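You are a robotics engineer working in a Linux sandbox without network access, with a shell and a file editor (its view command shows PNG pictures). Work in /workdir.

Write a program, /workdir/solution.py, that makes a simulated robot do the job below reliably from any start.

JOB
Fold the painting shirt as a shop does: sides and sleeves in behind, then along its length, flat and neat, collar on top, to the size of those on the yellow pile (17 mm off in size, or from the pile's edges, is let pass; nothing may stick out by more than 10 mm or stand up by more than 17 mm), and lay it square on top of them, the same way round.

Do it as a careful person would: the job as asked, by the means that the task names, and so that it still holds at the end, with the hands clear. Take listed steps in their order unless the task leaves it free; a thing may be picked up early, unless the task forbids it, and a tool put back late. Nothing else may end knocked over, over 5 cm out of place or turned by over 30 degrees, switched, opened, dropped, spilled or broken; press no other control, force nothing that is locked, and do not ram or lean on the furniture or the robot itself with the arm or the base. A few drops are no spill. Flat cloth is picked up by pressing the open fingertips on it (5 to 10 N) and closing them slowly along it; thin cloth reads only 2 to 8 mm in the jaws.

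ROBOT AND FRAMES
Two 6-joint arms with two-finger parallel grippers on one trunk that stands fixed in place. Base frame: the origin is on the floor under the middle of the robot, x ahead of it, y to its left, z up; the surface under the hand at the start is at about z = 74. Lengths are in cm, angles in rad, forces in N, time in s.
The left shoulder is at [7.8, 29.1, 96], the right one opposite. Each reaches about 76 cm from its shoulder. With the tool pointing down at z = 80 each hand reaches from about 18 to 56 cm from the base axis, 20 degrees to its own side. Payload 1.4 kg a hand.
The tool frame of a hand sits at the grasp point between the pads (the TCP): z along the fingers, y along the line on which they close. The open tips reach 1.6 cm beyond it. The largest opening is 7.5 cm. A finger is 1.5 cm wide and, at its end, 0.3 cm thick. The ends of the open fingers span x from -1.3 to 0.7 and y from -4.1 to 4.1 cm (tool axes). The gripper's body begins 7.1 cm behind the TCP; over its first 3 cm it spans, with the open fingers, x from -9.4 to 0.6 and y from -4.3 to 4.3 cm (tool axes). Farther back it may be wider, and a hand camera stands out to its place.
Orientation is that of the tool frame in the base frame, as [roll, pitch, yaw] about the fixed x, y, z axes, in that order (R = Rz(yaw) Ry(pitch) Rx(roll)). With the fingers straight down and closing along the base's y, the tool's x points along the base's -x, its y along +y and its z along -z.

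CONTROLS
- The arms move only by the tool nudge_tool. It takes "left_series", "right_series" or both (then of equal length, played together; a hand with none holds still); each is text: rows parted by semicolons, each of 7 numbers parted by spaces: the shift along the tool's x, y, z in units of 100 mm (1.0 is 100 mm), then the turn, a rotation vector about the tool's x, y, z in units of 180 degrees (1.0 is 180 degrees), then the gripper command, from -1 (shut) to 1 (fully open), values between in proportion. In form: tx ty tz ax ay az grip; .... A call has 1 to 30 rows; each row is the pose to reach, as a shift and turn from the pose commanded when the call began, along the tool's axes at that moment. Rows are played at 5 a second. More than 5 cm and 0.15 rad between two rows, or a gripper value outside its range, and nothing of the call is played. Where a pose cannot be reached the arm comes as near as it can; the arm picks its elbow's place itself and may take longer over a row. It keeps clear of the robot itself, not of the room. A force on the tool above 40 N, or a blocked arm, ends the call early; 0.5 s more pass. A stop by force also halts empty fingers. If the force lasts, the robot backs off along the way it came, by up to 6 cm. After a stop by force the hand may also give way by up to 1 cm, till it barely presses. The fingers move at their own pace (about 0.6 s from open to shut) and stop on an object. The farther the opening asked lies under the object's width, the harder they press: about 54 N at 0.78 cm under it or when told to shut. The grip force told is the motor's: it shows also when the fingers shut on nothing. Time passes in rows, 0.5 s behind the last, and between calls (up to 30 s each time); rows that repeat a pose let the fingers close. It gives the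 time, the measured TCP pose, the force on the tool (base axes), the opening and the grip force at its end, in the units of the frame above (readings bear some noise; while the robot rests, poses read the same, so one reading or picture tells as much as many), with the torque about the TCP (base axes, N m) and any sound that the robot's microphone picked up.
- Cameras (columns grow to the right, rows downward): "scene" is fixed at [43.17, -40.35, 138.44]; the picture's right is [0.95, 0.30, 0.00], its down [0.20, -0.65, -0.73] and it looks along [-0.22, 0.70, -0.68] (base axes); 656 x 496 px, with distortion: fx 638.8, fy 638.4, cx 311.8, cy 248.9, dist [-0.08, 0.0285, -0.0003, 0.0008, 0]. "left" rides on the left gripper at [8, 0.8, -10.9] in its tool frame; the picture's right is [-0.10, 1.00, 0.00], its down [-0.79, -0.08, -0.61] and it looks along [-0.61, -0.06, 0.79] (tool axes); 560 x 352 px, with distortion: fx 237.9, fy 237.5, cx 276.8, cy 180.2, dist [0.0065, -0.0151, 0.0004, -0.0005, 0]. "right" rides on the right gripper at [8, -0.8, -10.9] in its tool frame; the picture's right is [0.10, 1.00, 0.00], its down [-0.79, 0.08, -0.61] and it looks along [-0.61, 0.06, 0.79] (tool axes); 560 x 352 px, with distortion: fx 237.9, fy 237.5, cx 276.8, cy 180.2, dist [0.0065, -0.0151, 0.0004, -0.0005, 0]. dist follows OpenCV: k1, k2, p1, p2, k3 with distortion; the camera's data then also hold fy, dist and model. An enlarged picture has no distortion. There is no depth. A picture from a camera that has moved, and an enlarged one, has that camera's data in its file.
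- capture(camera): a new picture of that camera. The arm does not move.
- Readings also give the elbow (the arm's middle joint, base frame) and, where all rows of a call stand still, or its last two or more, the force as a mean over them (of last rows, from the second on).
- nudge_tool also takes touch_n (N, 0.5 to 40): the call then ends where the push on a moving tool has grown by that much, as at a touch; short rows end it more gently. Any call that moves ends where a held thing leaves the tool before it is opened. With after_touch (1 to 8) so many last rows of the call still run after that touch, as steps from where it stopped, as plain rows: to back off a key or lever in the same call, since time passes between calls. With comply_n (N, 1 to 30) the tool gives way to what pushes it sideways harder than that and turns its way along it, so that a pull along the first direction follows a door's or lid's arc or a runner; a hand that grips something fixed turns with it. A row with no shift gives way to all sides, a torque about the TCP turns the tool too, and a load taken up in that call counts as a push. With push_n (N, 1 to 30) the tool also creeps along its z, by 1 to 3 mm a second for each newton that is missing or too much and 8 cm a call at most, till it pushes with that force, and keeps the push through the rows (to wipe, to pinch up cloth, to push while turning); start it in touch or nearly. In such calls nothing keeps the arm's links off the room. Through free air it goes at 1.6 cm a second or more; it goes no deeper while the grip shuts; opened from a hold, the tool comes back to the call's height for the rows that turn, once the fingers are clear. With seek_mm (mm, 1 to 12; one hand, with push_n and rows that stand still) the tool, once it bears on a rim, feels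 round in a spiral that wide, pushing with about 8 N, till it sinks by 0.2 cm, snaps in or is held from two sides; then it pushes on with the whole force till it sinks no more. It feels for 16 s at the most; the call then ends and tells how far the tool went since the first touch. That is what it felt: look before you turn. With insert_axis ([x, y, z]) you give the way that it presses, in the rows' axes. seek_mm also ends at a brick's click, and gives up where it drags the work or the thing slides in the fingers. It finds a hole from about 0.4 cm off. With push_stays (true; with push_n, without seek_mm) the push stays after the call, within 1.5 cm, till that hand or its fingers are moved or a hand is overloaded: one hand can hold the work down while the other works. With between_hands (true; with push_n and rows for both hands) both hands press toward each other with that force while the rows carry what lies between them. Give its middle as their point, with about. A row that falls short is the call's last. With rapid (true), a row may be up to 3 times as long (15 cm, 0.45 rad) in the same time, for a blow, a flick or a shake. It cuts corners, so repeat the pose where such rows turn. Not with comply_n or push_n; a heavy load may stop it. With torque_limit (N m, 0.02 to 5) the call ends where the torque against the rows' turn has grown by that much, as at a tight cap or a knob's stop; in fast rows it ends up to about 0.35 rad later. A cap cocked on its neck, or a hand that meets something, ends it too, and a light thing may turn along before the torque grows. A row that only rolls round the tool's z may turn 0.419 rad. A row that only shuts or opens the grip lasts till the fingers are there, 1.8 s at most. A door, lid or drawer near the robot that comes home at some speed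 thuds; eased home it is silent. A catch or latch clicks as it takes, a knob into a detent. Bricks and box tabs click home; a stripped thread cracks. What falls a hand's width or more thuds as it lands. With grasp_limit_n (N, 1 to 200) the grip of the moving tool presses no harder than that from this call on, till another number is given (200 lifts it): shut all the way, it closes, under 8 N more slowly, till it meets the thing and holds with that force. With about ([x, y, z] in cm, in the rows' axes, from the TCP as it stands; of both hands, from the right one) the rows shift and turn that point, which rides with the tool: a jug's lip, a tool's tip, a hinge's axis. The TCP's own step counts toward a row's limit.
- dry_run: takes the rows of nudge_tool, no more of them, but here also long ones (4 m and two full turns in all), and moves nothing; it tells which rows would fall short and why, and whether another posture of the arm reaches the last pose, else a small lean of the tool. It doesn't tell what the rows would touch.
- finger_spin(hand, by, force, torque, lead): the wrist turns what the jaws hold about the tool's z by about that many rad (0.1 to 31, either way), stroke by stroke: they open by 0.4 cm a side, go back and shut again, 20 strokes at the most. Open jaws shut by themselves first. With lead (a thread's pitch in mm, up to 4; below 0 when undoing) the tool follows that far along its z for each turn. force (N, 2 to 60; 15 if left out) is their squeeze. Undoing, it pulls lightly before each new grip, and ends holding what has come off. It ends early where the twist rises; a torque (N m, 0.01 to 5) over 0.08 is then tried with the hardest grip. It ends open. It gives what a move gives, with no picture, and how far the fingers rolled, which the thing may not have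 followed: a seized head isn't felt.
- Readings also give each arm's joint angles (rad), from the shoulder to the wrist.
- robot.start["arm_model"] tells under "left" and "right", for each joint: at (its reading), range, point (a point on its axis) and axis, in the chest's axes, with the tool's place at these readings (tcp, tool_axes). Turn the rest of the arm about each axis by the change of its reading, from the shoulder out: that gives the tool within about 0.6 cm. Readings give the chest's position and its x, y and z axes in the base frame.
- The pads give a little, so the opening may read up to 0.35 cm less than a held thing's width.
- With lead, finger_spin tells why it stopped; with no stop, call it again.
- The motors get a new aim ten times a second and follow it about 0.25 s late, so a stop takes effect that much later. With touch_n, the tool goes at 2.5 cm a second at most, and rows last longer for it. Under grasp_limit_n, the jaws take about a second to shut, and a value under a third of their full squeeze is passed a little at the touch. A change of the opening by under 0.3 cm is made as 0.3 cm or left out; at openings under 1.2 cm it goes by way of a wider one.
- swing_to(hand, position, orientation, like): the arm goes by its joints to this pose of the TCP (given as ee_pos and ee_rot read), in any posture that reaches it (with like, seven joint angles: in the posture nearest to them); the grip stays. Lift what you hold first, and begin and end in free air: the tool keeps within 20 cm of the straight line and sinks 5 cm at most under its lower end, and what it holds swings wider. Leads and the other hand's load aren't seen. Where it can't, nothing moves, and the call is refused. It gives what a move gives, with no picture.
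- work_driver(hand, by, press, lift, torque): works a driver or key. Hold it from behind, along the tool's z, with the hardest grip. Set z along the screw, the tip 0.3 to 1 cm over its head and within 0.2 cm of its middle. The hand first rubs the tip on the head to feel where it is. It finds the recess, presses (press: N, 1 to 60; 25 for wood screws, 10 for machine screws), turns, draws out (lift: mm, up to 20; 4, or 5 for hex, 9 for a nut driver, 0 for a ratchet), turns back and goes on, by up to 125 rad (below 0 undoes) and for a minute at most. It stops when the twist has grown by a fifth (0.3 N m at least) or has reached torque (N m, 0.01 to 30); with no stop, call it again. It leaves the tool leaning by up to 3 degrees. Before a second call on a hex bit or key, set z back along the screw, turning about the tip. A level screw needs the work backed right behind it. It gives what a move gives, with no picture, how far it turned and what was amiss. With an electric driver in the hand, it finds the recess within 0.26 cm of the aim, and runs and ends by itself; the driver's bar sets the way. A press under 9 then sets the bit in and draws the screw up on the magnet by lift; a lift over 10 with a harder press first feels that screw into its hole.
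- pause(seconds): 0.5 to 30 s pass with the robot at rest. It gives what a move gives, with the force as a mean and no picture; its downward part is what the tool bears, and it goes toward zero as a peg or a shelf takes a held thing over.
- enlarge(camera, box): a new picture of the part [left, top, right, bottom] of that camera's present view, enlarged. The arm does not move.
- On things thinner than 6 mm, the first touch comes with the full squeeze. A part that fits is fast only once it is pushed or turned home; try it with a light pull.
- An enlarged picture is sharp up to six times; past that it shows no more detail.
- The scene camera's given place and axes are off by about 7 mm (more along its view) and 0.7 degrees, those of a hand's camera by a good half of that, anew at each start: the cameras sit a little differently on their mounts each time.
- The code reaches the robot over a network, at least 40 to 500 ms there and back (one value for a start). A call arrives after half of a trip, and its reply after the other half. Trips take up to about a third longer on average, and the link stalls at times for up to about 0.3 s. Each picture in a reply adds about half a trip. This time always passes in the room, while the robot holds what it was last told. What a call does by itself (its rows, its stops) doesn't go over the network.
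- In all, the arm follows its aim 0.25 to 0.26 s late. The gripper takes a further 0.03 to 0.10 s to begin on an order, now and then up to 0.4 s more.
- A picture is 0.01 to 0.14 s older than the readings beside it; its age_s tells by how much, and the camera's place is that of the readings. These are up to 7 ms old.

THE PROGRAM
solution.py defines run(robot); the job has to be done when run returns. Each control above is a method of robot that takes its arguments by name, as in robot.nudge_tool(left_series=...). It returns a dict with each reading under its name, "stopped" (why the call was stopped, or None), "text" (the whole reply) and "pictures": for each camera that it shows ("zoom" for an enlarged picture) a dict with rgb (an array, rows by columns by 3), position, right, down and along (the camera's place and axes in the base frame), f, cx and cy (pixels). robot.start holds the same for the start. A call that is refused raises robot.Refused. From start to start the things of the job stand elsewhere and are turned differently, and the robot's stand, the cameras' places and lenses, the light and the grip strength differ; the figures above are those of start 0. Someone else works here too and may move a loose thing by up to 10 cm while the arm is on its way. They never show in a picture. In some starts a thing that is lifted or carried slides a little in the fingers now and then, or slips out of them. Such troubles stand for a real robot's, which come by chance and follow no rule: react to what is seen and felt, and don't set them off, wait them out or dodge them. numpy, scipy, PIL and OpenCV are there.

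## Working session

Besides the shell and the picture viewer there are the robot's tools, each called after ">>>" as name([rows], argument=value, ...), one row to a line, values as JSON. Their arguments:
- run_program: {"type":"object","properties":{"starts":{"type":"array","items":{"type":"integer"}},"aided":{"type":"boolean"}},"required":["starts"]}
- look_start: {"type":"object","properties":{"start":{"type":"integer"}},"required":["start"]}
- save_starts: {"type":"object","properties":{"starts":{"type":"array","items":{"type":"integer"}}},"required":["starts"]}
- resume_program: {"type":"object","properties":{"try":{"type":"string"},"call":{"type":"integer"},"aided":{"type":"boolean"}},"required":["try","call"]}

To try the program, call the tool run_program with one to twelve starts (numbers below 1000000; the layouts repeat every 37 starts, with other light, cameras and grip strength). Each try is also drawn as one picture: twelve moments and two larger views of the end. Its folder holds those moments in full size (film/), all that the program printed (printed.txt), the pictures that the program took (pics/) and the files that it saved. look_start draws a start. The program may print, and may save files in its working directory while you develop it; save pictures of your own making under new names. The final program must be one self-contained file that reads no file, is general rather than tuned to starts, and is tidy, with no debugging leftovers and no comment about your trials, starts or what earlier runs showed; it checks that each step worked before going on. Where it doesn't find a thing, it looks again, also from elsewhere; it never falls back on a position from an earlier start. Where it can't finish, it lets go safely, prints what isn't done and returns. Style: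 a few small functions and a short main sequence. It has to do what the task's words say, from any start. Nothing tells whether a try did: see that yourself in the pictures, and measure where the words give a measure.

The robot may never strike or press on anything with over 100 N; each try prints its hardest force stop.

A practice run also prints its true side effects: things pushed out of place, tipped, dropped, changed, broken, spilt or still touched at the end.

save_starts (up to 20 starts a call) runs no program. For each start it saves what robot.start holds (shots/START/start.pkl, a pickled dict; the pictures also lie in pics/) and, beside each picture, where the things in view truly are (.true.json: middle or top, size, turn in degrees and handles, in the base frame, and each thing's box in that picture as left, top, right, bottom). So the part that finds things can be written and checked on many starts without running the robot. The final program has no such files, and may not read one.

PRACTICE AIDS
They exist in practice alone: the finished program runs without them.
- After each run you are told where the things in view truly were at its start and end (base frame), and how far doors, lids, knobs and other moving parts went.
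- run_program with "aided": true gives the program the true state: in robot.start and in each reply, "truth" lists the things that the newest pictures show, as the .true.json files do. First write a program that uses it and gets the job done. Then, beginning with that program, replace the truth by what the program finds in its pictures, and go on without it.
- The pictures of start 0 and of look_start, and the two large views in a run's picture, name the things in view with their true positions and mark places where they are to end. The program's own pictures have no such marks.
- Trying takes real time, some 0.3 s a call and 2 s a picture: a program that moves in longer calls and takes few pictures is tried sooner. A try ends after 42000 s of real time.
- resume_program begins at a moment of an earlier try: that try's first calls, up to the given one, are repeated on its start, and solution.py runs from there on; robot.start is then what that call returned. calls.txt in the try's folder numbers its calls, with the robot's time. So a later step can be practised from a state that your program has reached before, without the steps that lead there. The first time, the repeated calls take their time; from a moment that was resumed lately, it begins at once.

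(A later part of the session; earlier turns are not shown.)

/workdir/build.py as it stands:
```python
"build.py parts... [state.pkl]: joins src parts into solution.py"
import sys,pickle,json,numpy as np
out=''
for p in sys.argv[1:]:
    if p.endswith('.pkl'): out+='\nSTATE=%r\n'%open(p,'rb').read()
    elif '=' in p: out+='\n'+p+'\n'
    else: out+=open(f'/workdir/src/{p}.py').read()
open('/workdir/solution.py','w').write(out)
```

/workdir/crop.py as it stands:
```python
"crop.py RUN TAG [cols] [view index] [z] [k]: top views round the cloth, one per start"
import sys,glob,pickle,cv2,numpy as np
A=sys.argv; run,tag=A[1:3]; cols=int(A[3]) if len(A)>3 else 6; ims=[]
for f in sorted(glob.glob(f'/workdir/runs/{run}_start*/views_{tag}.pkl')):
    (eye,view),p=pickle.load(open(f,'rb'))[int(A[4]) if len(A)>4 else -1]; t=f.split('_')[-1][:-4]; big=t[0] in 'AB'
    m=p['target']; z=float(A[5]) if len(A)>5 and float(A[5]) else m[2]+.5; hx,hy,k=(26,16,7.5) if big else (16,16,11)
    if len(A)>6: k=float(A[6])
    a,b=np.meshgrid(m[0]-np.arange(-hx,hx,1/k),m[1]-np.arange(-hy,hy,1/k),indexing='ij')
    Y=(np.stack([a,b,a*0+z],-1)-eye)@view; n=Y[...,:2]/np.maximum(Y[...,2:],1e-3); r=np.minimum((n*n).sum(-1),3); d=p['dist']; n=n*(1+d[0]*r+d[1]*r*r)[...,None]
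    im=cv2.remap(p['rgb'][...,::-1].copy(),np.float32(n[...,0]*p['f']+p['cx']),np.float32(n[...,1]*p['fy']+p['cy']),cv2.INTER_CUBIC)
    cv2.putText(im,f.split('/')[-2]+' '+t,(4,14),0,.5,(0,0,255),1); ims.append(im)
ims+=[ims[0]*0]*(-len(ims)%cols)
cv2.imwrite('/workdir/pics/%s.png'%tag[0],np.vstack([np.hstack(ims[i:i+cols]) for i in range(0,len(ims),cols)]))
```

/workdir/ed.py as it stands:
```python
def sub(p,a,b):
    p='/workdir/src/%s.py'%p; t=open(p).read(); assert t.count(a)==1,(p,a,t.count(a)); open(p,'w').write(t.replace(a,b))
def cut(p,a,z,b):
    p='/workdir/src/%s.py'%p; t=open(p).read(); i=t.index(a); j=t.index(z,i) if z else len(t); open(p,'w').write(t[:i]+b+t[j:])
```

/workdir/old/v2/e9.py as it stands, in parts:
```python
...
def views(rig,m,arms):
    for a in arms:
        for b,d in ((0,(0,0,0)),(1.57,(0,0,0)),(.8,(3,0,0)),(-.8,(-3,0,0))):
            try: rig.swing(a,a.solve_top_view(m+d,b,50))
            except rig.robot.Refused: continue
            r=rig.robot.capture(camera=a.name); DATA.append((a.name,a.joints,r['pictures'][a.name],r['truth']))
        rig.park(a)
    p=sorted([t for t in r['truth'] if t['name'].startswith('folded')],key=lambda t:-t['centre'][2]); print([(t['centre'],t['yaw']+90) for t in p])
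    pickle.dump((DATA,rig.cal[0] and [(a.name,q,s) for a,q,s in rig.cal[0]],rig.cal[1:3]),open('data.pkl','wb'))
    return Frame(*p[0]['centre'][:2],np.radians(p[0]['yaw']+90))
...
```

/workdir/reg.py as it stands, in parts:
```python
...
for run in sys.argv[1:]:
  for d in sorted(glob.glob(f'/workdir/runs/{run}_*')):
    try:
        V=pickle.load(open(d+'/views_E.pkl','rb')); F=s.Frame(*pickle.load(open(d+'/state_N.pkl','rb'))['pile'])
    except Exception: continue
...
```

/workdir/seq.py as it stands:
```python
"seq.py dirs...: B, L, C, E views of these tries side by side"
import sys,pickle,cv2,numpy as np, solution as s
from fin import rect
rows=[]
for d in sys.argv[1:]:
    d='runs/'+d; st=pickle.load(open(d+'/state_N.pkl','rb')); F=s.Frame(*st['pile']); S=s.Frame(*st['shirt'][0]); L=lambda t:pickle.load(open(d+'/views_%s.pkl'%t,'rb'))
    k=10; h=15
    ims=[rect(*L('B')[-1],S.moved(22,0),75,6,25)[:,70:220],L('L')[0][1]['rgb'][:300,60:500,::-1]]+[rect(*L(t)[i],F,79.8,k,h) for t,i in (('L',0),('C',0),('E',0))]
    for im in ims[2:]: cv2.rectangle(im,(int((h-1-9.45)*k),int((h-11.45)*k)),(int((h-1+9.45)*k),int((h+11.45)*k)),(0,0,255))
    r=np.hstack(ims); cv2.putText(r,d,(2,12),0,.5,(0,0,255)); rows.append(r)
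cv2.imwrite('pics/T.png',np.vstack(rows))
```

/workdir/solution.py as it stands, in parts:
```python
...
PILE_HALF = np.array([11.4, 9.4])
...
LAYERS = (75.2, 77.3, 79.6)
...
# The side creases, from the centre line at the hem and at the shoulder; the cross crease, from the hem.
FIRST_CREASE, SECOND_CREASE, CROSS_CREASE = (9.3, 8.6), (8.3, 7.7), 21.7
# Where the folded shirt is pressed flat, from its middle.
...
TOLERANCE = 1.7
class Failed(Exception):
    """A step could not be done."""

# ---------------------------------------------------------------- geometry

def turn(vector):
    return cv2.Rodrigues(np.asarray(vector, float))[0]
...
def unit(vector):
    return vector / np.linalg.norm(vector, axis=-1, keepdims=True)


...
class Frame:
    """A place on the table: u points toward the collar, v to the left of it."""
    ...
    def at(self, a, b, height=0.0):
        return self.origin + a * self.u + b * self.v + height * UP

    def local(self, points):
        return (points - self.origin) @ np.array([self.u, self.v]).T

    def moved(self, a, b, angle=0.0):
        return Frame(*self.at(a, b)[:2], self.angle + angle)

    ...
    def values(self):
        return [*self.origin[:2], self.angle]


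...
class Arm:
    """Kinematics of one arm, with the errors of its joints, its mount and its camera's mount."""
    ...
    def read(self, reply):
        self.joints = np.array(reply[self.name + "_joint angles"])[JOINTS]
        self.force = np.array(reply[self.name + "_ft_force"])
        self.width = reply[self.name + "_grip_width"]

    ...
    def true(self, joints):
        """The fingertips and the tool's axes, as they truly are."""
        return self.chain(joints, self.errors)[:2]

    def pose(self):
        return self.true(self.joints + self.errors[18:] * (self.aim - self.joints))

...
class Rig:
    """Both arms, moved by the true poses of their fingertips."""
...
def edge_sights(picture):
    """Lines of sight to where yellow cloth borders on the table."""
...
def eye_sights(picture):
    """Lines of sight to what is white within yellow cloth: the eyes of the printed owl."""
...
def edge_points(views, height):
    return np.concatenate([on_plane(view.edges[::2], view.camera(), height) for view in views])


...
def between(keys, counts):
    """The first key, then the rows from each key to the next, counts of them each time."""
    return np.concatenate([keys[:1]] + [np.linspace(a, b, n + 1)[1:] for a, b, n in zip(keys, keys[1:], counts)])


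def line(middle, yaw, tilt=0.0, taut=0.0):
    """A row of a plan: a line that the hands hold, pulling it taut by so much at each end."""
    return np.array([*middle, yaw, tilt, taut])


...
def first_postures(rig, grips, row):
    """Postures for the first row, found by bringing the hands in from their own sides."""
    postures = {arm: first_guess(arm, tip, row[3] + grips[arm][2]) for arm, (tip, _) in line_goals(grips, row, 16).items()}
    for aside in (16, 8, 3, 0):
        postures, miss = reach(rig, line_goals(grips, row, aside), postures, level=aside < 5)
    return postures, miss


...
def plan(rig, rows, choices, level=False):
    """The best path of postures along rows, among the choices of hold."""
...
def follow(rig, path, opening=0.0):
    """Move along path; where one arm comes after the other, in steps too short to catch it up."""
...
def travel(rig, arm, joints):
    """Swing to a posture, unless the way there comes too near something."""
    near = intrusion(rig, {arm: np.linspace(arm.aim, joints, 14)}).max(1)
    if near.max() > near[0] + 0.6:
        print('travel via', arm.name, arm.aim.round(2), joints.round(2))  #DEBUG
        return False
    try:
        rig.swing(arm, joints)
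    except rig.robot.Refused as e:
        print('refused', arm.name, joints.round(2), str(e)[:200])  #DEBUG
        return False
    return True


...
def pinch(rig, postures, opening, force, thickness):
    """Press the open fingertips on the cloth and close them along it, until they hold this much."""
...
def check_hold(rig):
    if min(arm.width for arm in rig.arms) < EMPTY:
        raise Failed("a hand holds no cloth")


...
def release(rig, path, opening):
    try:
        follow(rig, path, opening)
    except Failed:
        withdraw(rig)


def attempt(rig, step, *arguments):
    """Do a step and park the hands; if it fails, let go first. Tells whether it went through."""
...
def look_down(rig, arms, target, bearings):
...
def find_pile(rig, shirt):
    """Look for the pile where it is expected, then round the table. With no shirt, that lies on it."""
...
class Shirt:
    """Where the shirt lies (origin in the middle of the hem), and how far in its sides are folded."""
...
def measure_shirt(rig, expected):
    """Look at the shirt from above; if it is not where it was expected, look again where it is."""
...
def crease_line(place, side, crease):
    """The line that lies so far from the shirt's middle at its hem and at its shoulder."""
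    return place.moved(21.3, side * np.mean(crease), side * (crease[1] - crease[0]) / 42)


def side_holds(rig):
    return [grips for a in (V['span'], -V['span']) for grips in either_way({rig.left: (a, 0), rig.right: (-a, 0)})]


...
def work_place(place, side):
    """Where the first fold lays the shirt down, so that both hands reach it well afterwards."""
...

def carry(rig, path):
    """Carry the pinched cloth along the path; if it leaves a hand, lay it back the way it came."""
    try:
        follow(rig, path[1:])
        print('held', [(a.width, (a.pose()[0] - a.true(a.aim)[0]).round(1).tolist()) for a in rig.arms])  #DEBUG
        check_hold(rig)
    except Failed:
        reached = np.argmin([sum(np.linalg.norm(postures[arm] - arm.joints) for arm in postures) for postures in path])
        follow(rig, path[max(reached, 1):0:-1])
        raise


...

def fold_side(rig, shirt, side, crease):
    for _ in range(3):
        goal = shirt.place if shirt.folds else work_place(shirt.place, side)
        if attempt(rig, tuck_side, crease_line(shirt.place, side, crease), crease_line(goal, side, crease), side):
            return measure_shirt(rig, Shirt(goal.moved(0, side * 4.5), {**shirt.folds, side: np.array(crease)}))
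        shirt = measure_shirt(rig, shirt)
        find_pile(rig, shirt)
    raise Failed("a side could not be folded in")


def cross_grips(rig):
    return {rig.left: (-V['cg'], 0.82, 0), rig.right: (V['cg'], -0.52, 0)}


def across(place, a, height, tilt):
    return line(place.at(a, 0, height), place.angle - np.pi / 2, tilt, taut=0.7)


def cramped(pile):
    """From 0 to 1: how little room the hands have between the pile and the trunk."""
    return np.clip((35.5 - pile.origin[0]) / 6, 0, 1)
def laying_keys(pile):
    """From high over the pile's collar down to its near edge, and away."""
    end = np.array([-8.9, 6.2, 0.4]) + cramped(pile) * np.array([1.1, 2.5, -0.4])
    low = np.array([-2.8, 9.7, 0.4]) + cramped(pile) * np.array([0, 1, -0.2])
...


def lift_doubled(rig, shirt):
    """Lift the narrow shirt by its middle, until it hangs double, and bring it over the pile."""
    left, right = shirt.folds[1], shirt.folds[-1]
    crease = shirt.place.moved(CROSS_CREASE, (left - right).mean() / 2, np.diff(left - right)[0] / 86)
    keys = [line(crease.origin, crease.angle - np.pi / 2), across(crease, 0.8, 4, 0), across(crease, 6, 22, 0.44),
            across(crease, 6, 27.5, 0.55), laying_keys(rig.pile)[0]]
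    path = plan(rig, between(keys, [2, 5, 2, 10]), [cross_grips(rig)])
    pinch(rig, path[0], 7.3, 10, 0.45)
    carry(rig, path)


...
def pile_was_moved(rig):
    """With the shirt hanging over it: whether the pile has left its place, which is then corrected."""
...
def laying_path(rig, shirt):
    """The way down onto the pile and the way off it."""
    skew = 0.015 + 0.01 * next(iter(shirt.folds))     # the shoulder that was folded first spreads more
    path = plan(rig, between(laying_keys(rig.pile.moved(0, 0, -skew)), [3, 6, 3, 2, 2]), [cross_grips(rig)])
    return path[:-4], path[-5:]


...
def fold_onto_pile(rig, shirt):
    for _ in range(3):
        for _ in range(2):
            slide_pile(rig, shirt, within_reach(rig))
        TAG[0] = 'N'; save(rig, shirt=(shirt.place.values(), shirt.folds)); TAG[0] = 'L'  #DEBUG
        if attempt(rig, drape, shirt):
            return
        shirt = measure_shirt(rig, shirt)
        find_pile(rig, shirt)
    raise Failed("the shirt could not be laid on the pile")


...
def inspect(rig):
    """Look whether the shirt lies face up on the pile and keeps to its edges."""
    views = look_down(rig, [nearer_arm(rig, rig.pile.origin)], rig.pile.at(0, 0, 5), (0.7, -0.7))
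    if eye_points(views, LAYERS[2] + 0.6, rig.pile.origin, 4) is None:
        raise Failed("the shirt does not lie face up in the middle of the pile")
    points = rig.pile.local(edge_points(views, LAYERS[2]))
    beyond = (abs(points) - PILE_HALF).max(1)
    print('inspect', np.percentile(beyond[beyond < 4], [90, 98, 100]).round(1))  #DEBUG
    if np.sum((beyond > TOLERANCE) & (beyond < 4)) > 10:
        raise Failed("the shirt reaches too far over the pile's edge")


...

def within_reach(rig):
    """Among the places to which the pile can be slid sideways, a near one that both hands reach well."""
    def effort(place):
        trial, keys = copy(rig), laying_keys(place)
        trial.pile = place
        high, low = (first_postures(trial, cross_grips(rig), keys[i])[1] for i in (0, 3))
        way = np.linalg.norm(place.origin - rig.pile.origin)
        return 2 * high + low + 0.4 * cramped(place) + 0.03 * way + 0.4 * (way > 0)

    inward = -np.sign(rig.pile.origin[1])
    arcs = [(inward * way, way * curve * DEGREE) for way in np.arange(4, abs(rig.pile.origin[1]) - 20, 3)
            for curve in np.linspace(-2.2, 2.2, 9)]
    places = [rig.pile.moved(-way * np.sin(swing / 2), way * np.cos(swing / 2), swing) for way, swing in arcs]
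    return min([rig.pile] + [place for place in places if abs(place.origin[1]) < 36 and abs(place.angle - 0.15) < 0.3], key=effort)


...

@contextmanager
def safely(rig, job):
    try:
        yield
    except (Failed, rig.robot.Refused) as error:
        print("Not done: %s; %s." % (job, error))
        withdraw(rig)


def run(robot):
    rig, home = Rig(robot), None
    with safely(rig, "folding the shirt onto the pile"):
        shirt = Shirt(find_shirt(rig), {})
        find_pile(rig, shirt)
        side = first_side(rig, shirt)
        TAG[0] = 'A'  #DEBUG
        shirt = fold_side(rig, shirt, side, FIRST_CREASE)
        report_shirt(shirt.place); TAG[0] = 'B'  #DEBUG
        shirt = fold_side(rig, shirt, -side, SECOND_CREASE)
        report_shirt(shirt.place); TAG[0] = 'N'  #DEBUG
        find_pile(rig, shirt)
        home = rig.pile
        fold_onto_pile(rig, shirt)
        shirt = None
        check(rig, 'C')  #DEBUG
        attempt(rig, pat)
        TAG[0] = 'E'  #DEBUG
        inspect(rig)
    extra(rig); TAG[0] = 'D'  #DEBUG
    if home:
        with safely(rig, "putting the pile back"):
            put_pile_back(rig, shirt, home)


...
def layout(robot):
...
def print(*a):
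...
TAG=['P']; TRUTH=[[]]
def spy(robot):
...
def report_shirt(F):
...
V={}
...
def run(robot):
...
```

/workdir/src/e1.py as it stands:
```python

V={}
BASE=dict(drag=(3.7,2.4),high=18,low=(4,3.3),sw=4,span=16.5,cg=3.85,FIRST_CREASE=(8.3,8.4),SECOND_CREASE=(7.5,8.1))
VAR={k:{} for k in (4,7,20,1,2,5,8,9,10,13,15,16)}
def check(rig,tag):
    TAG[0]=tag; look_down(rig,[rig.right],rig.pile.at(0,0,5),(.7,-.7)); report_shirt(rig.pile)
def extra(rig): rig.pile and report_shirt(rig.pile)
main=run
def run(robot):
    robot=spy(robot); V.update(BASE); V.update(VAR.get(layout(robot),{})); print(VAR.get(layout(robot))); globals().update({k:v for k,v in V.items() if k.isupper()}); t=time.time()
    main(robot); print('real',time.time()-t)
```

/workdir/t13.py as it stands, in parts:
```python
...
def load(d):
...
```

View /workdir/pics/T.png

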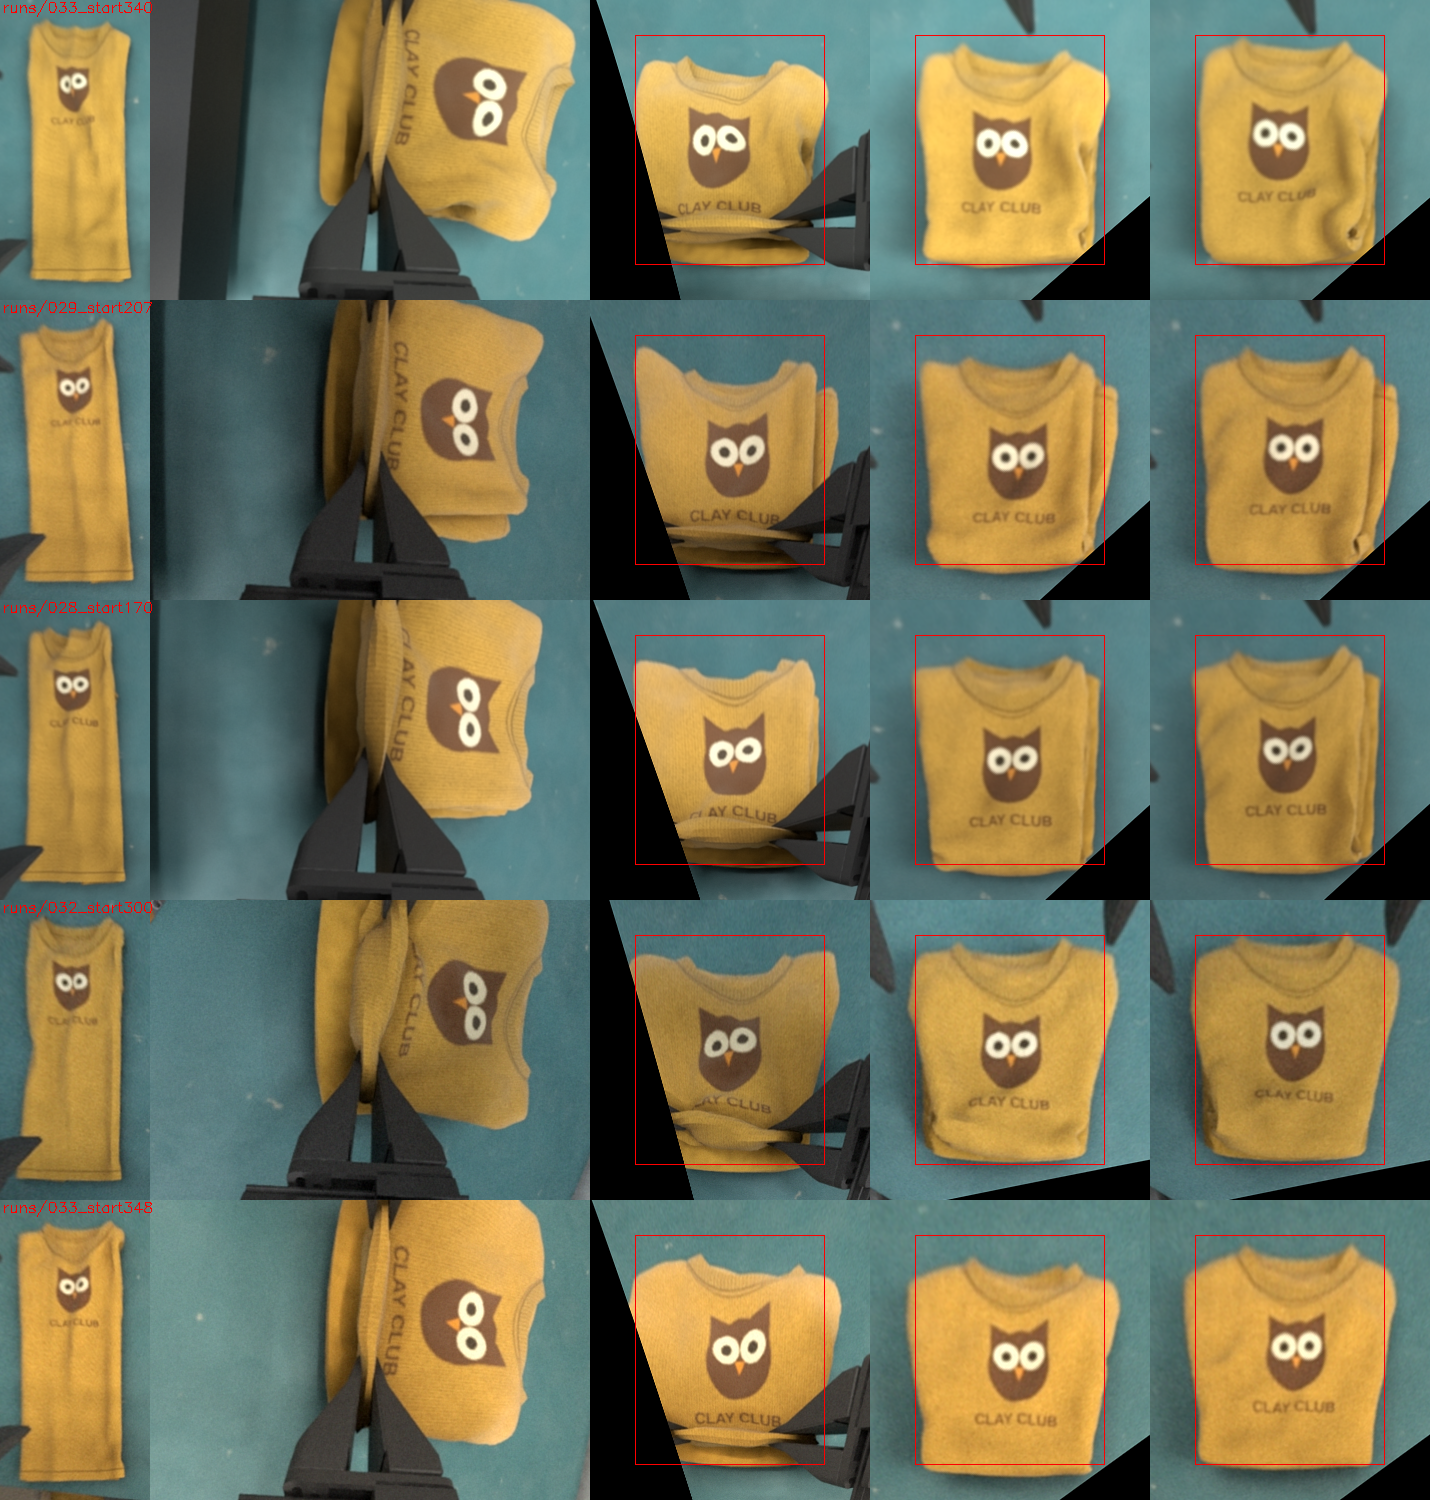

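```bash
cd /workdir && cat > lean.py <<'P'
import sys,glob,pickle,cv2,numpy as np,re,subprocess
import solution as s
from multiprocessing import Pool
s.print=lambda *a:None
def one(l):
    n=l.split()[0]; d='/workdir/runs/'+n.replace('_','_start')
    st=pickle.load(open(d+'/state_N.pkl','rb')); rig=s.Rig.__new__(s.Rig); rig.arms=[]
    for x in st['arms']:
        a=s.Arm.__new__(s.Arm); vars(a).update(x); rig.arms.append(a)
    rig.left,rig.right=rig.arms; rig.pile=s.Frame(*st['pile']); sh=s.Shirt(s.Frame(*st['shirt'][0]),st['shirt'][1])
    cg=l.split()[4]; s.V.update(s.BASE); s.V['cg']=4 if cg=='None' else float(cg)
    got=[]; s.pinch=lambda *a:None; s.carry=lambda r,p:got.append(p)
    s.lift_doubled(rig,sh); down,away=s.laying_path(rig,sh); p=got[0]
    def lean(P):
        (a,A),(b,B)=[arm.true(P[arm]) for arm in rig.arms]; v=s.unit(a-b)
        return np.degrees([-np.arcsin(A[:,2]@v),np.arcsin(B[:,2]@v),np.arcsin(A[:,1]@v),np.arcsin(B[:,1]@v)])
    L=np.array([lean(q) for q in (p[0],p[9],p[-1],down[9],down[-1])])
    return n+' cg %-4s'%cg+' L'+' '.join('%3.0f'%x for x in L[:,0])+'  R'+' '.join('%3.0f'%x for x in L[:,1])+'  yL'+' '.join('%3.0f'%x for x in L[:,2])+'  yR'+' '.join('%3.0f'%x for x in L[:,3])+' '+l[l.index(' sh '):]
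lines=subprocess.run(['python','reg.py']+sys.argv[1:],capture_output=True,text=True).stdout.strip().split('\n')
with Pool(4) as P: print('\n'.join(P.map(one,lines)))
P
grep -A1 "def cross_grips" runs/028_start148/solution.py runs/029_start207/solution.py; nproc; OMP_NUM_THREADS=1 python lean.py 028 029 030 032 033 | tee lean.txt
```

```text
runs/028_start148/solution.py:def cross_grips(rig):
runs/028_start148/solution.py-    return {rig.left: (-4, 0.82, 0), rig.right: (4, -0.52, 0)}
--
runs/029_start207/solution.py:def cross_grips(rig):
runs/029_start207/solution.py-    return {rig.left: (-4, 0.82, 0), rig.right: (4, -0.52, 0)}
2
028_148 cg None L 46  49  50  50  50  R 29  32  33  34  34  yL  0   0  -0   0   0  yR  0  -0  -0   0   0  sh 16.3 pile 36 -24 W 19.1 L 22.6 H 2.7
028_152 cg None L 46  49  57  52  55  R 29  32  28  32  29  yL  0   0  -0  -1  -5  yR  5  -0  -2  -0  -1  sh 15.1 pile 37 -29 W 19.6 L 23.3 H 3.8
028_154 cg None L 46  49  55  51  51  R 29  32  31  35  35  yL -1  -0  -0  -0  -0  yR  1  -0  -1  -0  -0  sh 15.4 pile 43 -29 W 18.4 L 22.3 H 3.5
028_159 cg None L 46  48  49  48  48  R 29  31  30  31  31  yL -0   0   0   0   0  yR  3   0  -0   0   0  sh 15.1 pile 47 -22 W 20.1 L 22.4 H 3.2
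028_160 cg None L 46  50  55  51  51  R 29  34  31  35  35  yL  1   0   0   0   0  yR  4   0  -1   0   0  sh 15.8 pile 43 -30 W 18.3 L 22.9 H 2.9
028_162 cg None L 46  51  56  52  52  R 29  35  33  37  36  yL -1  -0  -0  -0  -0  yR -0  -0  -2   0   0  sh 15.9 pile 47 -25 W 20.0 L 22.9 H 3.1
028_166 cg None L 46  49  52  49  49  R 29  33  32  33  33  yL  0   0   0   0   0  yR  0   0  -0   0   0  sh 13.9 pile 45 -26 W 19.1 L 23.0 H 3.3
028_169 cg None L 46  49  51  49  49  R 29  32  32  33  32  yL -0   0   0   0   0  yR -0   0  -0   0   0  sh 15.3 pile 38 -31 W 19.9 L 23.4 H 3.2
028_170 cg None L 46  50  51  51  51  R 29  34  34  35  35  yL  1   0   0   0   0  yR  0   0  -0   0   0  sh 13.0 pile 36 -25 W 18.9 L 22.9 H 3.8
028_176 cg None L 46  51  52  51  50  R 29  34  35  36  37  yL  0  -0  -0  -0  -1  yR  4   0  -0   0   3  sh 15.5 pile 34 -30 W 18.9 L 22.4 H 3.2
028_181 cg None L 46  49  50  49  49  R 29  32  32  33  34  yL  0  -0   0   0  -2  yR  0  -0  -0  -0   0  sh 14.5 pile 35 -31 W 17.6 L 23.3 H 3.3
028_184 cg None L 46  51  56  52  52  R 29  35  32  36  36  yL -1  -0  -0  -0  -0  yR  2  -0  -1   0   0  sh 16.9 pile 39 -31 W 20.1 L 22.7 H 3.5
029_188 cg None L 46  50  51  50  50  R 29  33  33  33  33  yL  1   0   0   0   0  yR  0  -0  -0   0   0  sh 15.5 pile 38 -31 W 18.7 L 23.0 H 3.1
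029_189 cg None L 44  49  57  52  56  R 32  34  28  34  29  yL  2   0  -1  -1  -5  yR 11   1  -2  -0  -1  sh 15.3 pile 38 -29 W 19.1 L 22.1 H 3.6
029_191 cg None L 46  49  55  51  51  R 29  33  32  35  35  yL -1  -0   0  -0  -0  yR  4  -0  -0  -0  -0  sh 15.4 pile 43 -30 W 18.8 L 22.8 H 2.8
029_196 cg None L 46  48  48  47  47  R 29  31  30  31  31  yL -0  -0   0  -0  -0  yR  4  -0  -0  -0  -0  sh 16.1 pile 46 -22 W 20.2 L 22.7 H 2.7
029_197 cg None L 46  50  55  51  51  R 29  34  31  35  35  yL  0   0   0   0   0  yR  1   0  -1   0   0  sh 15.3 pile 44 -29 W 20.2 L 23.0 H 2.9
029_199 cg None L 46  52  58  52  52  R 29  36  32  37  37  yL -1  -0  -0  -0  -0  yR -0  -0  -3   0   0  sh 15.2 pile 48 -25 W 17.8 L 23.3 H 3.1
029_203 cg None L 46  49  51  49  49  R 29  33  31  33  33  yL  0  -0   0  -0  -0  yR  0  -1  -0   0  -0  sh 15.4 pile 45 -26 W 20.0 L 22.8 H 2.8
029_206 cg None L 46  49  50  49  50  R 29  32  32  33  31  yL -0   0   0   0  -0  yR -0  -0  -0   0  -0  sh 15.3 pile 38 -31 W 20.4 L 23.0 H 3.2
029_207 cg None L 46  50  52  51  51  R 29  34  34  35  36  yL  1   0   0   0   0  yR  0   0  -0   0   0  sh 14.8 pile 36 -26 W 20.0 L 22.8 H 3.9
029_213 cg None L 46  50  52  51  50  R 29  34  34  36  37  yL  1  -0  -0  -0   0  yR  0  -0  -0   0   2  sh 14.7 pile 35 -31 W 18.7 L 23.0 H 2.9
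029_218 cg None L 46  48  50  49  49  R 29  32  32  33  33  yL -0  -0   0  -0  -2  yR -0  -0  -0  -0  -0  sh 14.7 pile 35 -31 W 18.9 L 22.4 H 3.0
029_221 cg None L 46  51  56  52  52  R 29  35  32  37  36  yL -1  -0  -0  -0  -0  yR  3  -0  -1   0   0  sh 15.1 pile 40 -31 W 20.3 L 23.1 H 3.2
030_225 cg 4    L 46  49  50  49  50  R 29  33  32  33  33  yL  0   0   0   0   0  yR  4   0  -0   0   0  sh 15.8 pile 38 -30 W 20.0 L 22.9 H 3.5
030_226 cg 4    L 43  48  56  52  54  R 35  34  28  33  30  yL  4   0  -0  -1  -5  yR 11  -0  -2  -0  -1  sh 15.6 pile 37 -29 W 20.4 L 23.0 H 3.6
030_228 cg 4    L 46  49  55  51  52  R 29  32  32  35  36  yL -1  -0   1  -0  -0  yR  4  -0  -0  -0  -0  sh 15.4 pile 43 -30 W 17.8 L 22.7 H 3.0
030_233 cg 5    L 46  47  48  47  47  R 29  30  28  30  30  yL -0   0   0  -0  -0  yR  6  -0  -0   0   0  sh 15.3 pile 47 -21 W 21.2 L 22.4 H 2.8
030_234 cg 5    L 46  47  50  47  48  R 29  30  28  31  31  yL  0   0  -0   0   0  yR  1   0  -1   0   0  sh 17.1 pile 43 -26 W 21.7 L 23.7 H 2.9
030_236 cg 4    L 46  51  57  52  52  R 29  35  33  37  37  yL -1  -0  -0  -0  -0  yR -0  -0  -2   0   0  sh 14.9 pile 47 -25 W 17.7 L 22.3 H 2.9
030_240 cg 4    L 46  49  53  49  49  R 29  32  29  32  32  yL  0  -0   0   0   0  yR  0  -0  -1   0   0  sh 16.9 pile 45 -26 W 19.1 L 22.4 H 3.0
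030_243 cg 4    L 46  49  51  49  49  R 29  32  32  33  33  yL  0   0   0   0   0  yR -0  -0  -0   0   0  sh 14.4 pile 38 -31 W 18.7 L 23.1 H 2.9
030_244 cg 4    L 46  50  51  51  51  R 29  34  35  35  35  yL  1   0   0   0   0  yR  0   0  -0   0   0  sh 15.1 pile 36 -26 W 18.9 L 23.0 H 3.2
030_250 cg 5    L 46  47  49  48  47  R 29  30  31  32  34  yL  0  -0   0  -0  -0  yR  0  -0  -0   0   3  sh 16.7 pile 35 -31 W 20.9 L 22.2 H 2.7
030_255 cg 5    L 46  47  47  47  47  R 29  30  30  30  31  yL  0   0   0  -0  -1  yR  0  -0  -0   0   1  sh 16.3 pile 34 -28 W 20.2 L 21.8 H 2.8
030_258 cg 5    L 46  48  52  49  49  R 29  32  30  32  32  yL -1  -0  -0  -0  -0  yR  0  -0  -1   0   0  sh 16.0 pile 39 -31 W 20.3 L 23.0 H 2.9
032_299 cg 3.8  L 46  50  52  50  50  R 29  33  32  34  34  yL  1   0   0   0   0  yR  0   0  -0   0   0  sh 16.2 pile 38 -31 W 19.6 L 23.1 H 2.8
032_300 cg 3.8  L 41  49  58  51  57  R 36  36  28  35  30  yL  5  -0  -1  -1  -4  yR 14   1  -2   0  -0  sh 14.9 pile 38 -29 W 20.9 L 22.8 H 4.1
032_302 cg 3.2  L 46  51  57  54  54  R 29  35  34  38  38  yL -1  -0   0  -0  -0  yR  4  -0  -0  -0  -0  sh 15.4 pile 43 -29 W 17.9 L 22.1 H 3.3
032_307 cg 3.2  L 46  50  51  50  50  R 29  34  32  34  34  yL -1  -0  -0  -0  -0  yR  5  -0  -1  -0  -0  sh 15.8 pile 46 -22 W 19.7 L 23.4 H 3.1
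032_308 cg 3.2  L 46  53  58  53  53  R 29  37  33  38  38  yL  1   0   0   0   0  yR  3   0  -1   0   0  sh 16.0 pile 43 -29 W 20.2 L 23.2 H 3.5
032_310 cg 3.8  L 46  52  59  53  53  R 29  36  33  38  37  yL -1  -0  -0  -0  -0  yR -0  -0  -3   0   0  sh 16.1 pile 48 -25 W 18.9 L 23.0 H 3.4
032_314 cg 3.8  L 46  50  52  50  50  R 29  34  32  34  34  yL  0   0   0   0   0  yR  1  -0  -0   0   0  sh 14.3 pile 45 -26 W 18.9 L 22.6 H 3.1
032_317 cg 3.8  L 46  50  51  50  50  R 29  34  33  33  33  yL  1   0   0   0   0  yR  0  -0  -0   0   0  sh 16.2 pile 38 -31 W 19.1 L 23.0 H 2.8
032_318 cg 3.8  L 46  51  54  52  52  R 29  35  35  36  37  yL  1   0   0   0  -0  yR  0   0  -0   0   0  sh 15.2 pile 35 -29 W 18.8 L 22.4 H 2.8
032_324 cg 3.2  L 46  53  55  53  54  R 29  37  37  40  39  yL  0  -0  -0  -0  -0  yR  4   0  -0   0   0  sh 15.8 pile 35 -31 W 18.4 L 23.1 H 3.4
032_329 cg 3.2  L 46  51  53  51  51  R 29  35  35  37  37  yL  1  -0   0  -0  -2  yR  0  -0  -0  -0   0  sh 15.3 pile 35 -31 W 19.6 L 23.0 H 2.8
032_332 cg 3.2  L 46  53  58  54  54  R 29  38  36  39  39  yL -1  -0  -0  -0  -0  yR  3  -0  -1   0   0  sh 14.7 pile 40 -31 W 17.3 L 22.8 H 3.3
033_334 cg 3.85 L 46  47  49  48  48  R 29  30  29  31  31  yL -0   0   0  -0  -0  yR -0  -0  -0  -0  -0  sh 14.9 pile 41 -28 W 19.3 L 23.2 H 3.3
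033_335 cg 3.85 L 46  49  51  50  52  R 29  32  33  34  34  yL -1  -0  -0  -0  -1  yR -0  -0  -0  -0  -0  sh 14.1 pile 30 -34 W 20.2 L 23.3 H 3.0
033_337 cg 3.85 L 46  51  57  52  57  R 29  35  28  34  29  yL  1  -0  -1  -1  -5  yR  0  -0  -2  -0  -1  sh 15.2 pile 38 -29 W 19.0 L 22.6 H 3.3
033_338 cg 3.85 L 46  51  56  51  51  R 29  35  31  36  36  yL -1  -0  -1  -0  -0  yR -0  -0  -2   0   0  sh 15.7 pile 42 -30 W 18.1 L 23.0 H 2.6
033_340 cg 3.85 L 46  50  51  51  52  R 20  34  34  35  35  yL  1   0   0   0  -0  yR -1  -0  -0  -0   3  sh 15.7 pile 32 -22 W 19.0 L 22.9 H 4.2
033_341 cg 3.85 L 46  50  52  51  51  R 29  34  33  35  35  yL -1  -0   0  -0  -0  yR -0  -0  -0  -0  -0  sh 16.1 pile 38 -30 W 20.0 L 23.2 H 3.1
033_342 cg 3.85 L 46  51  52  52  48  R 29  35  36  37  39  yL  1   0  -0   0  -0  yR  0   0  -0   0   0  sh 15.0 pile 31 -24 W 17.9 L 22.7 H 3.4
033_343 cg 3.85 L 46  48  49  49  49  R 29  32  31  33  33  yL  0   0   0   0   0  yR  0   0  -0   0   0  sh 15.5 pile 36 -29 W 19.7 L 22.6 H 3.1
033_346 cg 3.85 L 46  51  54  52  52  R 29  35  35  36  36  yL  1   0   1   0   0  yR  0   0   0   0   0  sh 15.5 pile 36 -32 W 19.7 L 22.4 H 3.1
033_348 cg 3.85 L 46  48  58  49  49  R 29  32  26  32  32  yL  0   0   2   0   0  yR  4   0  -1   0   0  sh 17.1 pile 51 -22 W 21.4 L 22.7 H 2.8
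033_349 cg 3.85 L 46  48  50  49  50  R 29  31  32  33  33  yL  0   0  -0   0   0  yR  0  -0  -0  -0   7  sh 15.8 pile 29 -32 W 19.0 L 23.6 H 2.7
033_353 cg 3.85 L 46  50  52  51  53  R 29  34  34  35  34  yL -1  -0   0  -0  -2  yR -0  -0  -0   0   0  sh 15.2 pile 35 -31 W 20.0 L 23.0 H 3.2
```

```bash
cd /workdir && cat > sz.py <<'P'
import sys,glob,pickle,numpy as np,subprocess
import solution as s
class W:
    def __init__(v,c,p): v.c=c; v.edges=s.edge_sights(p); v.eyes=s.eye_sights(p)
    def camera(v): return v.c
for l in subprocess.run(['python','reg.py']+sys.argv[1:],capture_output=True,text=True).stdout.strip().split('\n'):
    n=l.split()[0]; d='/workdir/runs/'+n.replace('_','_start'); F=s.Frame(*pickle.load(open(d+'/state_N.pkl','rb'))['pile']); o=n
    for t in 'LCE':
        V=[W(*x) for x in pickle.load(open(d+'/views_%s.pkl'%t,'rb'))]
        p=F.local(s.edge_points(V,s.LAYERS[2])); p=p[(abs(p)<s.PILE_HALF+4).all(1)]
        lo,hi=np.percentile(p,(.5,99.5),axis=0); o+='  %s %.1f x %.1f'%(t,*(hi-lo)[::-1])
    print(o,' ',l[l.index(' W '):])
P
OMP_NUM_THREADS=1 python sz.py 030 032 033; tail -20 runs/033_start348/printed.txt | cut -c1-400
```

```text
030_225  L 15.6 x 20.8  C 20.0 x 22.0  E 19.8 x 22.8    W 20.0 L 22.9 H 3.5
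030_226  L 19.4 x 20.5  C 20.5 x 21.9  E 20.3 x 22.7    W 20.4 L 23.0 H 3.6
030_228  L 20.6 x 22.2  C 18.0 x 21.9  E 17.8 x 22.6    W 17.8 L 22.7 H 3.0
030_233  L 22.5 x 19.0  C 21.4 x 22.0  E 21.1 x 22.2    W 21.2 L 22.4 H 2.8
030_234  L 21.6 x 18.4  C 22.0 x 22.3  E 21.8 x 23.2    W 21.7 L 23.7 H 2.9
030_236  L 19.1 x 20.7  C 17.8 x 22.0  E 18.3 x 22.2    W 17.7 L 22.3 H 2.9
030_240  L 19.5 x 19.1  C 19.6 x 23.0  E 19.7 x 22.2    W 19.1 L 22.4 H 3.0
030_243  L 15.4 x 20.4  C 19.0 x 22.0  E 18.7 x 22.8    W 18.7 L 23.1 H 2.9
030_244  L 22.7 x 20.6  C 19.2 x 22.2  E 18.8 x 22.7    W 18.9 L 23.0 H 3.2
030_250  L 14.4 x 19.8  C 21.1 x 22.0  E 21.1 x 22.0    W 20.9 L 22.2 H 2.7
030_255  L 12.8 x 18.5  C 20.8 x 21.7  E 20.7 x 22.1    W 20.2 L 21.8 H 2.8
030_258  L 15.6 x 20.9  C 21.0 x 22.1  E 20.7 x 22.8    W 20.3 L 23.0 H 2.9
032_299  L 21.5 x 20.5  C 19.6 x 22.1  E 19.8 x 22.9    W 19.6 L 23.1 H 2.8
032_300  L 20.3 x 22.4  C 20.9 x 22.3  E 20.8 x 22.7    W 20.9 L 22.8 H 4.1
032_302  L 19.8 x 22.1  C 18.7 x 21.4  E 18.8 x 22.0    W 17.9 L 22.1 H 3.3
032_307  L 19.7 x 19.7  C 19.8 x 23.1  E 19.9 x 23.4    W 19.7 L 23.4 H 3.1
032_308  L 20.6 x 20.9  C 20.0 x 22.1  E 20.1 x 23.3    W 20.2 L 23.2 H 3.5
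032_310  L 20.3 x 22.3  C 18.9 x 22.5  E 19.0 x 22.9    W 18.9 L 23.0 H 3.4
032_314  L 18.5 x 19.9  C 19.1 x 21.9  E 19.3 x 22.3    W 18.9 L 22.6 H 3.1
032_317  L 20.8 x 21.2  C 18.9 x 22.5  E 19.2 x 23.0    W 19.1 L 23.0 H 2.8
032_318  L 21.4 x 21.3  C 18.9 x 22.3  E 18.8 x 22.4    W 18.8 L 22.4 H 2.8
032_324  L 18.2 x 21.5  C 18.1 x 22.0  E 18.4 x 22.8    W 18.4 L 23.1 H 3.4
032_329  L 19.9 x 20.2  C 19.8 x 22.2  E 19.5 x 22.6    W 19.6 L 23.0 H 2.8
032_332  L 18.8 x 21.0  C 18.0 x 21.3  E 17.8 x 22.6    W 17.3 L 22.8 H 3.3
033_334  L 19.2 x 17.5  C 20.1 x 22.0  E 19.8 x 23.0    W 19.3 L 23.2 H 3.3
033_335  L 21.8 x 20.4  C 20.1 x 22.2  E 19.9 x 23.1    W 20.2 L 23.3 H 3.0
033_337  L 19.7 x 23.9  C 19.6 x 22.2  E 19.6 x 22.5    W 19.0 L 22.6 H 3.3
033_338  L 19.8 x 22.6  C 18.6 x 22.8  E 18.5 x 23.4    W 18.1 L 23.0 H 2.6
033_340  L 19.6 x 20.7  C 19.2 x 22.9  E 19.0 x 23.3    W 19.0 L 22.9 H 4.2
033_341  L 21.1 x 20.8  C 19.9 x 21.6  E 20.1 x 23.2    W 20.0 L 23.2 H 3.1
033_342  L 21.7 x 21.3  C 18.2 x 21.5  E 17.7 x 22.3    W 17.9 L 22.7 H 3.4
033_343  L 21.3 x 22.5  C 19.9 x 22.2  E 19.4 x 22.4    W 19.7 L 22.6 H 3.1
033_346  L 20.9 x 20.4  C 20.1 x 21.2  E 19.9 x 21.8    W 19.7 L 22.4 H 3.1
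033_348  L 21.3 x 20.8  C 21.5 x 21.8  E 21.2 x 22.5    W 21.4 L 22.7 H 2.8
033_349  L 19.0 x 20.3  C 18.9 x 22.3  E 18.9 x 23.4    W 19.0 L 23.6 H 2.7
033_353  L 19.3 x 20.6  C 19.6 x 22.2  E 20.2 x 22.9    W 20.0 L 23.0 H 3.2
```

```bash
cd /workdir && python - <<'P'
from ed import *
sub('core',"(9.3, 8.6), (8.3, 7.7), 21.7","(8.3, 8.4), (7.5, 8.0), 21.7")
sub('job',"for a in (V['span'], -V['span'])","for a in (16.5, -16.5)")
cut('job',"def carry(rig, path):","def fold_side(",'''@contextmanager
def or_lay_back(rig, path):
    """If something fails while the cloth hangs from the hands, lower it back along this path."""
    try:
        yield
    except Failed:
        away = [sum(np.linalg.norm(postures[arm] - arm.joints) for arm in postures) for postures in path]
        follow(rig, path[max(np.argmin(away), 1):0:-1])
        raise


def carry(rig, path):
    with or_lay_back(rig, path):
        follow(rig, path[1:])
        print('held', [(a.width, (a.pose()[0] - a.true(a.aim)[0]).round(1).tolist()) for a in rig.arms])  #DEBUG
        check_hold(rig)


def tuck_side(rig, start, end, side, drag):
    """Lift the shirt by a crease, so that the side hangs down, and lay it over that side."""
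    stages = ((start, 2, 5, 0), (start, 11, 16, 0), (end, 16, 18, 0), (end, 15.5, 14.5, 0), (end, 4, 3.3, 0.14),
              (end, -drag, 1.2, 0.2), (end, -drag - 2, 4, 0.2), (end, -drag - 2, 10, 0.1))
    keys = [line(start.origin, start.angle)]
    keys += [line(place.at(0, -side * inward, height), place.angle, -side * tilt, taut=1)
             for place, inward, height, tilt in stages]
    counts = [2, 4, 2 + int(np.linalg.norm((keys[3] - keys[2])[:3]) / 4), 1, 6, 3, 2, 2]
    path = plan(rig, between(keys, counts), side_holds(rig))
    pinch(rig, path[0], opening=4, force=8, thickness=0.15)
    carry(rig, path[:-4])
    release(rig, path[-5:], 2.5)


''')
cut('job',"def fold_side(","def across(",'''def fold_side(rig, shirt, side, crease):
    """Fold one side in behind; gives the shirt as it is seen to lie afterwards."""
    for _ in range(3):
        goal, drag = (shirt.place, 2.4) if shirt.folds else (work_place(shirt.place, side), 3.7)
        start, end = (crease_line(place, side, crease) for place in (shirt.place, goal))
        if attempt(rig, tuck_side, start, end, side, drag):
            return measure_shirt(rig, Shirt(goal.moved(0, side * 4.5), {**shirt.folds, side: np.array(crease)}))
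        shirt = measure_shirt(rig, shirt)
        find_pile(rig, shirt)
    raise Failed("a side could not be folded in")


def cross_grips(rig, shirt):
    """How the hands hold the narrow shirt: the closer together, the less its shoulders spread."""
    shoulders = sum(fold[1] for fold in shirt.folds.values())
    half = np.clip(3.7 - 0.3 * (shoulders - 15.5), 3.2, 3.9)
    return {rig.left: (-half, 0.82, 0), rig.right: (half, -0.52, 0)}


''')
sub('job',"""[2, 5, 2, 10]), [cross_grips(rig)])
    pinch(rig, path[0], 7.3, 10, 0.45)
    carry(rig, path)
""","""[2, 5, 2, 10]), [cross_grips(rig, shirt)])
    pinch(rig, path[0], opening=7.3, force=10, thickness=0.45)
    carry(rig, path)
    return path
""")
sub('job',"""    path = plan(rig, between(laying_keys(rig.pile.moved(0, 0, -skew)), [3, 6, 3, 2, 2]), [cross_grips(rig)])
""","""    rows = between(laying_keys(rig.pile.moved(0, 0, -skew)), [3, 6, 3, 2, 2])
    path = plan(rig, rows, [cross_grips(rig, shirt)])
""")
sub('job',"""    lift_doubled(rig, shirt)
    for last in (False, False, True):
        if pile_was_moved(rig):
            down, away = laying_path(rig, shirt)
""","""    lifted = lift_doubled(rig, shirt)
    for last in (False, False, True):
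        if pile_was_moved(rig):
            with or_lay_back(rig, lifted):
                down, away = laying_path(rig, shirt)
""")
sub('job',"within_reach(rig))","within_reach(rig, cross_grips(rig, shirt)))")
sub('job',"def within_reach(rig):","def within_reach(rig, grips):")
sub('job',"first_postures(trial, cross_grips(rig), keys[i])","first_postures(trial, grips, keys[i])")
cut('job',"    beyond = (abs(points) - PILE_HALF)","\n\n# ------",'''    low, high = np.percentile(points[(abs(points) < PILE_HALF + 4).all(1)], (0.5, 99.5), axis=0)
    print("The pile with the shirt on it measures %.1f by %.1f cm." % tuple(high - low))
    if np.max([-low - PILE_HALF, high - PILE_HALF, high - low - 2 * PILE_HALF]) > TOLERANCE:
        raise Failed("the shirt reaches too far over the pile's edges")
''')
sub('plan',"except rig.robot.Refused as e:","except rig.robot.Refused:")
sub('plan',", joints.round(2), str(e)[:200])",", joints.round(2))")
open('src/e1.py','w').write('''
VAR={k:{} for k in (4,7,20,1,2,5,8,9,10,13,15,16)}
V={}
def check(rig,tag):
    TAG[0]=tag; look_down(rig,[rig.right],rig.pile.at(0,0,5),(.7,-.7)); report_shirt(rig.pile)
def extra(rig): rig.pile and report_shirt(rig.pile)
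main=run
def run(robot):
    robot=spy(robot); V.update(VAR.get(layout(robot),{})); print(VAR.get(layout(robot))); globals().update({k:v for k,v in V.items() if k.isupper()}); t=time.time()
    main(robot); print('real',time.time()-t)
''')
P
cat > final.py <<'P'
"joins the src parts without their debug lines into solution.py"
text=''.join(open(f'/workdir/src/{p}.py').read() for p in 'core plan see job main'.split())
open('/workdir/solution.py','w').write(''.join(l for l in text.splitlines(True) if '#DEBUG' not in l))
P
python build.py core plan see job main dbg e1 && cp solution.py dsol.py && sed -i 's/import solution as s/import dsol as s/; s/, solution as s/, dsol as s/' mock.py fin.py cor.py crop.py seq.py reg.py sz.py lean.py && grep -l "solution" *.py | tr '\n' ' '; OMP_NUM_THREADS=1 python mock.py 0 7 22; echo; python final.py; python -m pyflakes solution.py 2>&1 | head; grep -n -E "TAG|V\[|truth|DEBUG|keep\(|report_|rig\.t\b" solution.py; python - <<'P'
import ast,builtins,dis,types
import importlib.util
sp=importlib.util.spec_from_file_location('s','/workdir/solution.py'); m=importlib.util.module_from_spec(sp); sp.loader.exec_module(m)
def walk(c):
    for i in dis.get_instructions(c):
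        if i.opname=='LOAD_GLOBAL' and not hasattr(m,i.argval) and not hasattr(builtins,i.argval): print('undefined',i.argval,c.co_name)
    for k in c.co_consts:
        if isinstance(k,types.CodeType): walk(k)
walk(compile(open('/workdir/solution.py').read(),'s','exec'))
P
wc solution.py
```

```text
build.py common.py dif.py dp.py final.py lv.py mkstate32.py mkviews.py reg.py side.py sk2.py skew.py t10.py t11.py t12.py t13.py t14.py t15.py t5.py t6.py t7.py t8.py t9.py 
 0 0.8/1.2@23 g4 | 0.9/1.5@9 g5 | push to (36.9 -25.9 -4) | 0.0/0.0@0 | 0.2/0.2@4 g8 | 0.8/0.8@0 g4 | 0.0/0.0@14 | push to (34.3 -35.6 -26) | 0.0/0.0@18 | 
 7 travel via left [-0.52 -0.32  2.11  1.25  0.83  1.4 ] [-0.46  0.3   2.43  0.37  0.61  1.7 ] | 1.4/1.7@6 g3 | 0.9/1.4@9 g5 | 0.2/0.4@12 g8 | 0.8/0.8@0 g4 | 0.0/0.0@11 | 
 22 1.1/1.4@22 g3 | 1.0/1.6@9 g5 | push to (36.2 -27.4 4) | 0.0/0.0@0 | 0.2/0.2@5 g8 | 0.8/0.8@0 g4 | 0.0/0.0@14 | push to (33.8 -40.2 -25) | 0.0/0.0@18 | 
python3.13: No module named pyflakes
 1119  6434 50516 solution.py
```

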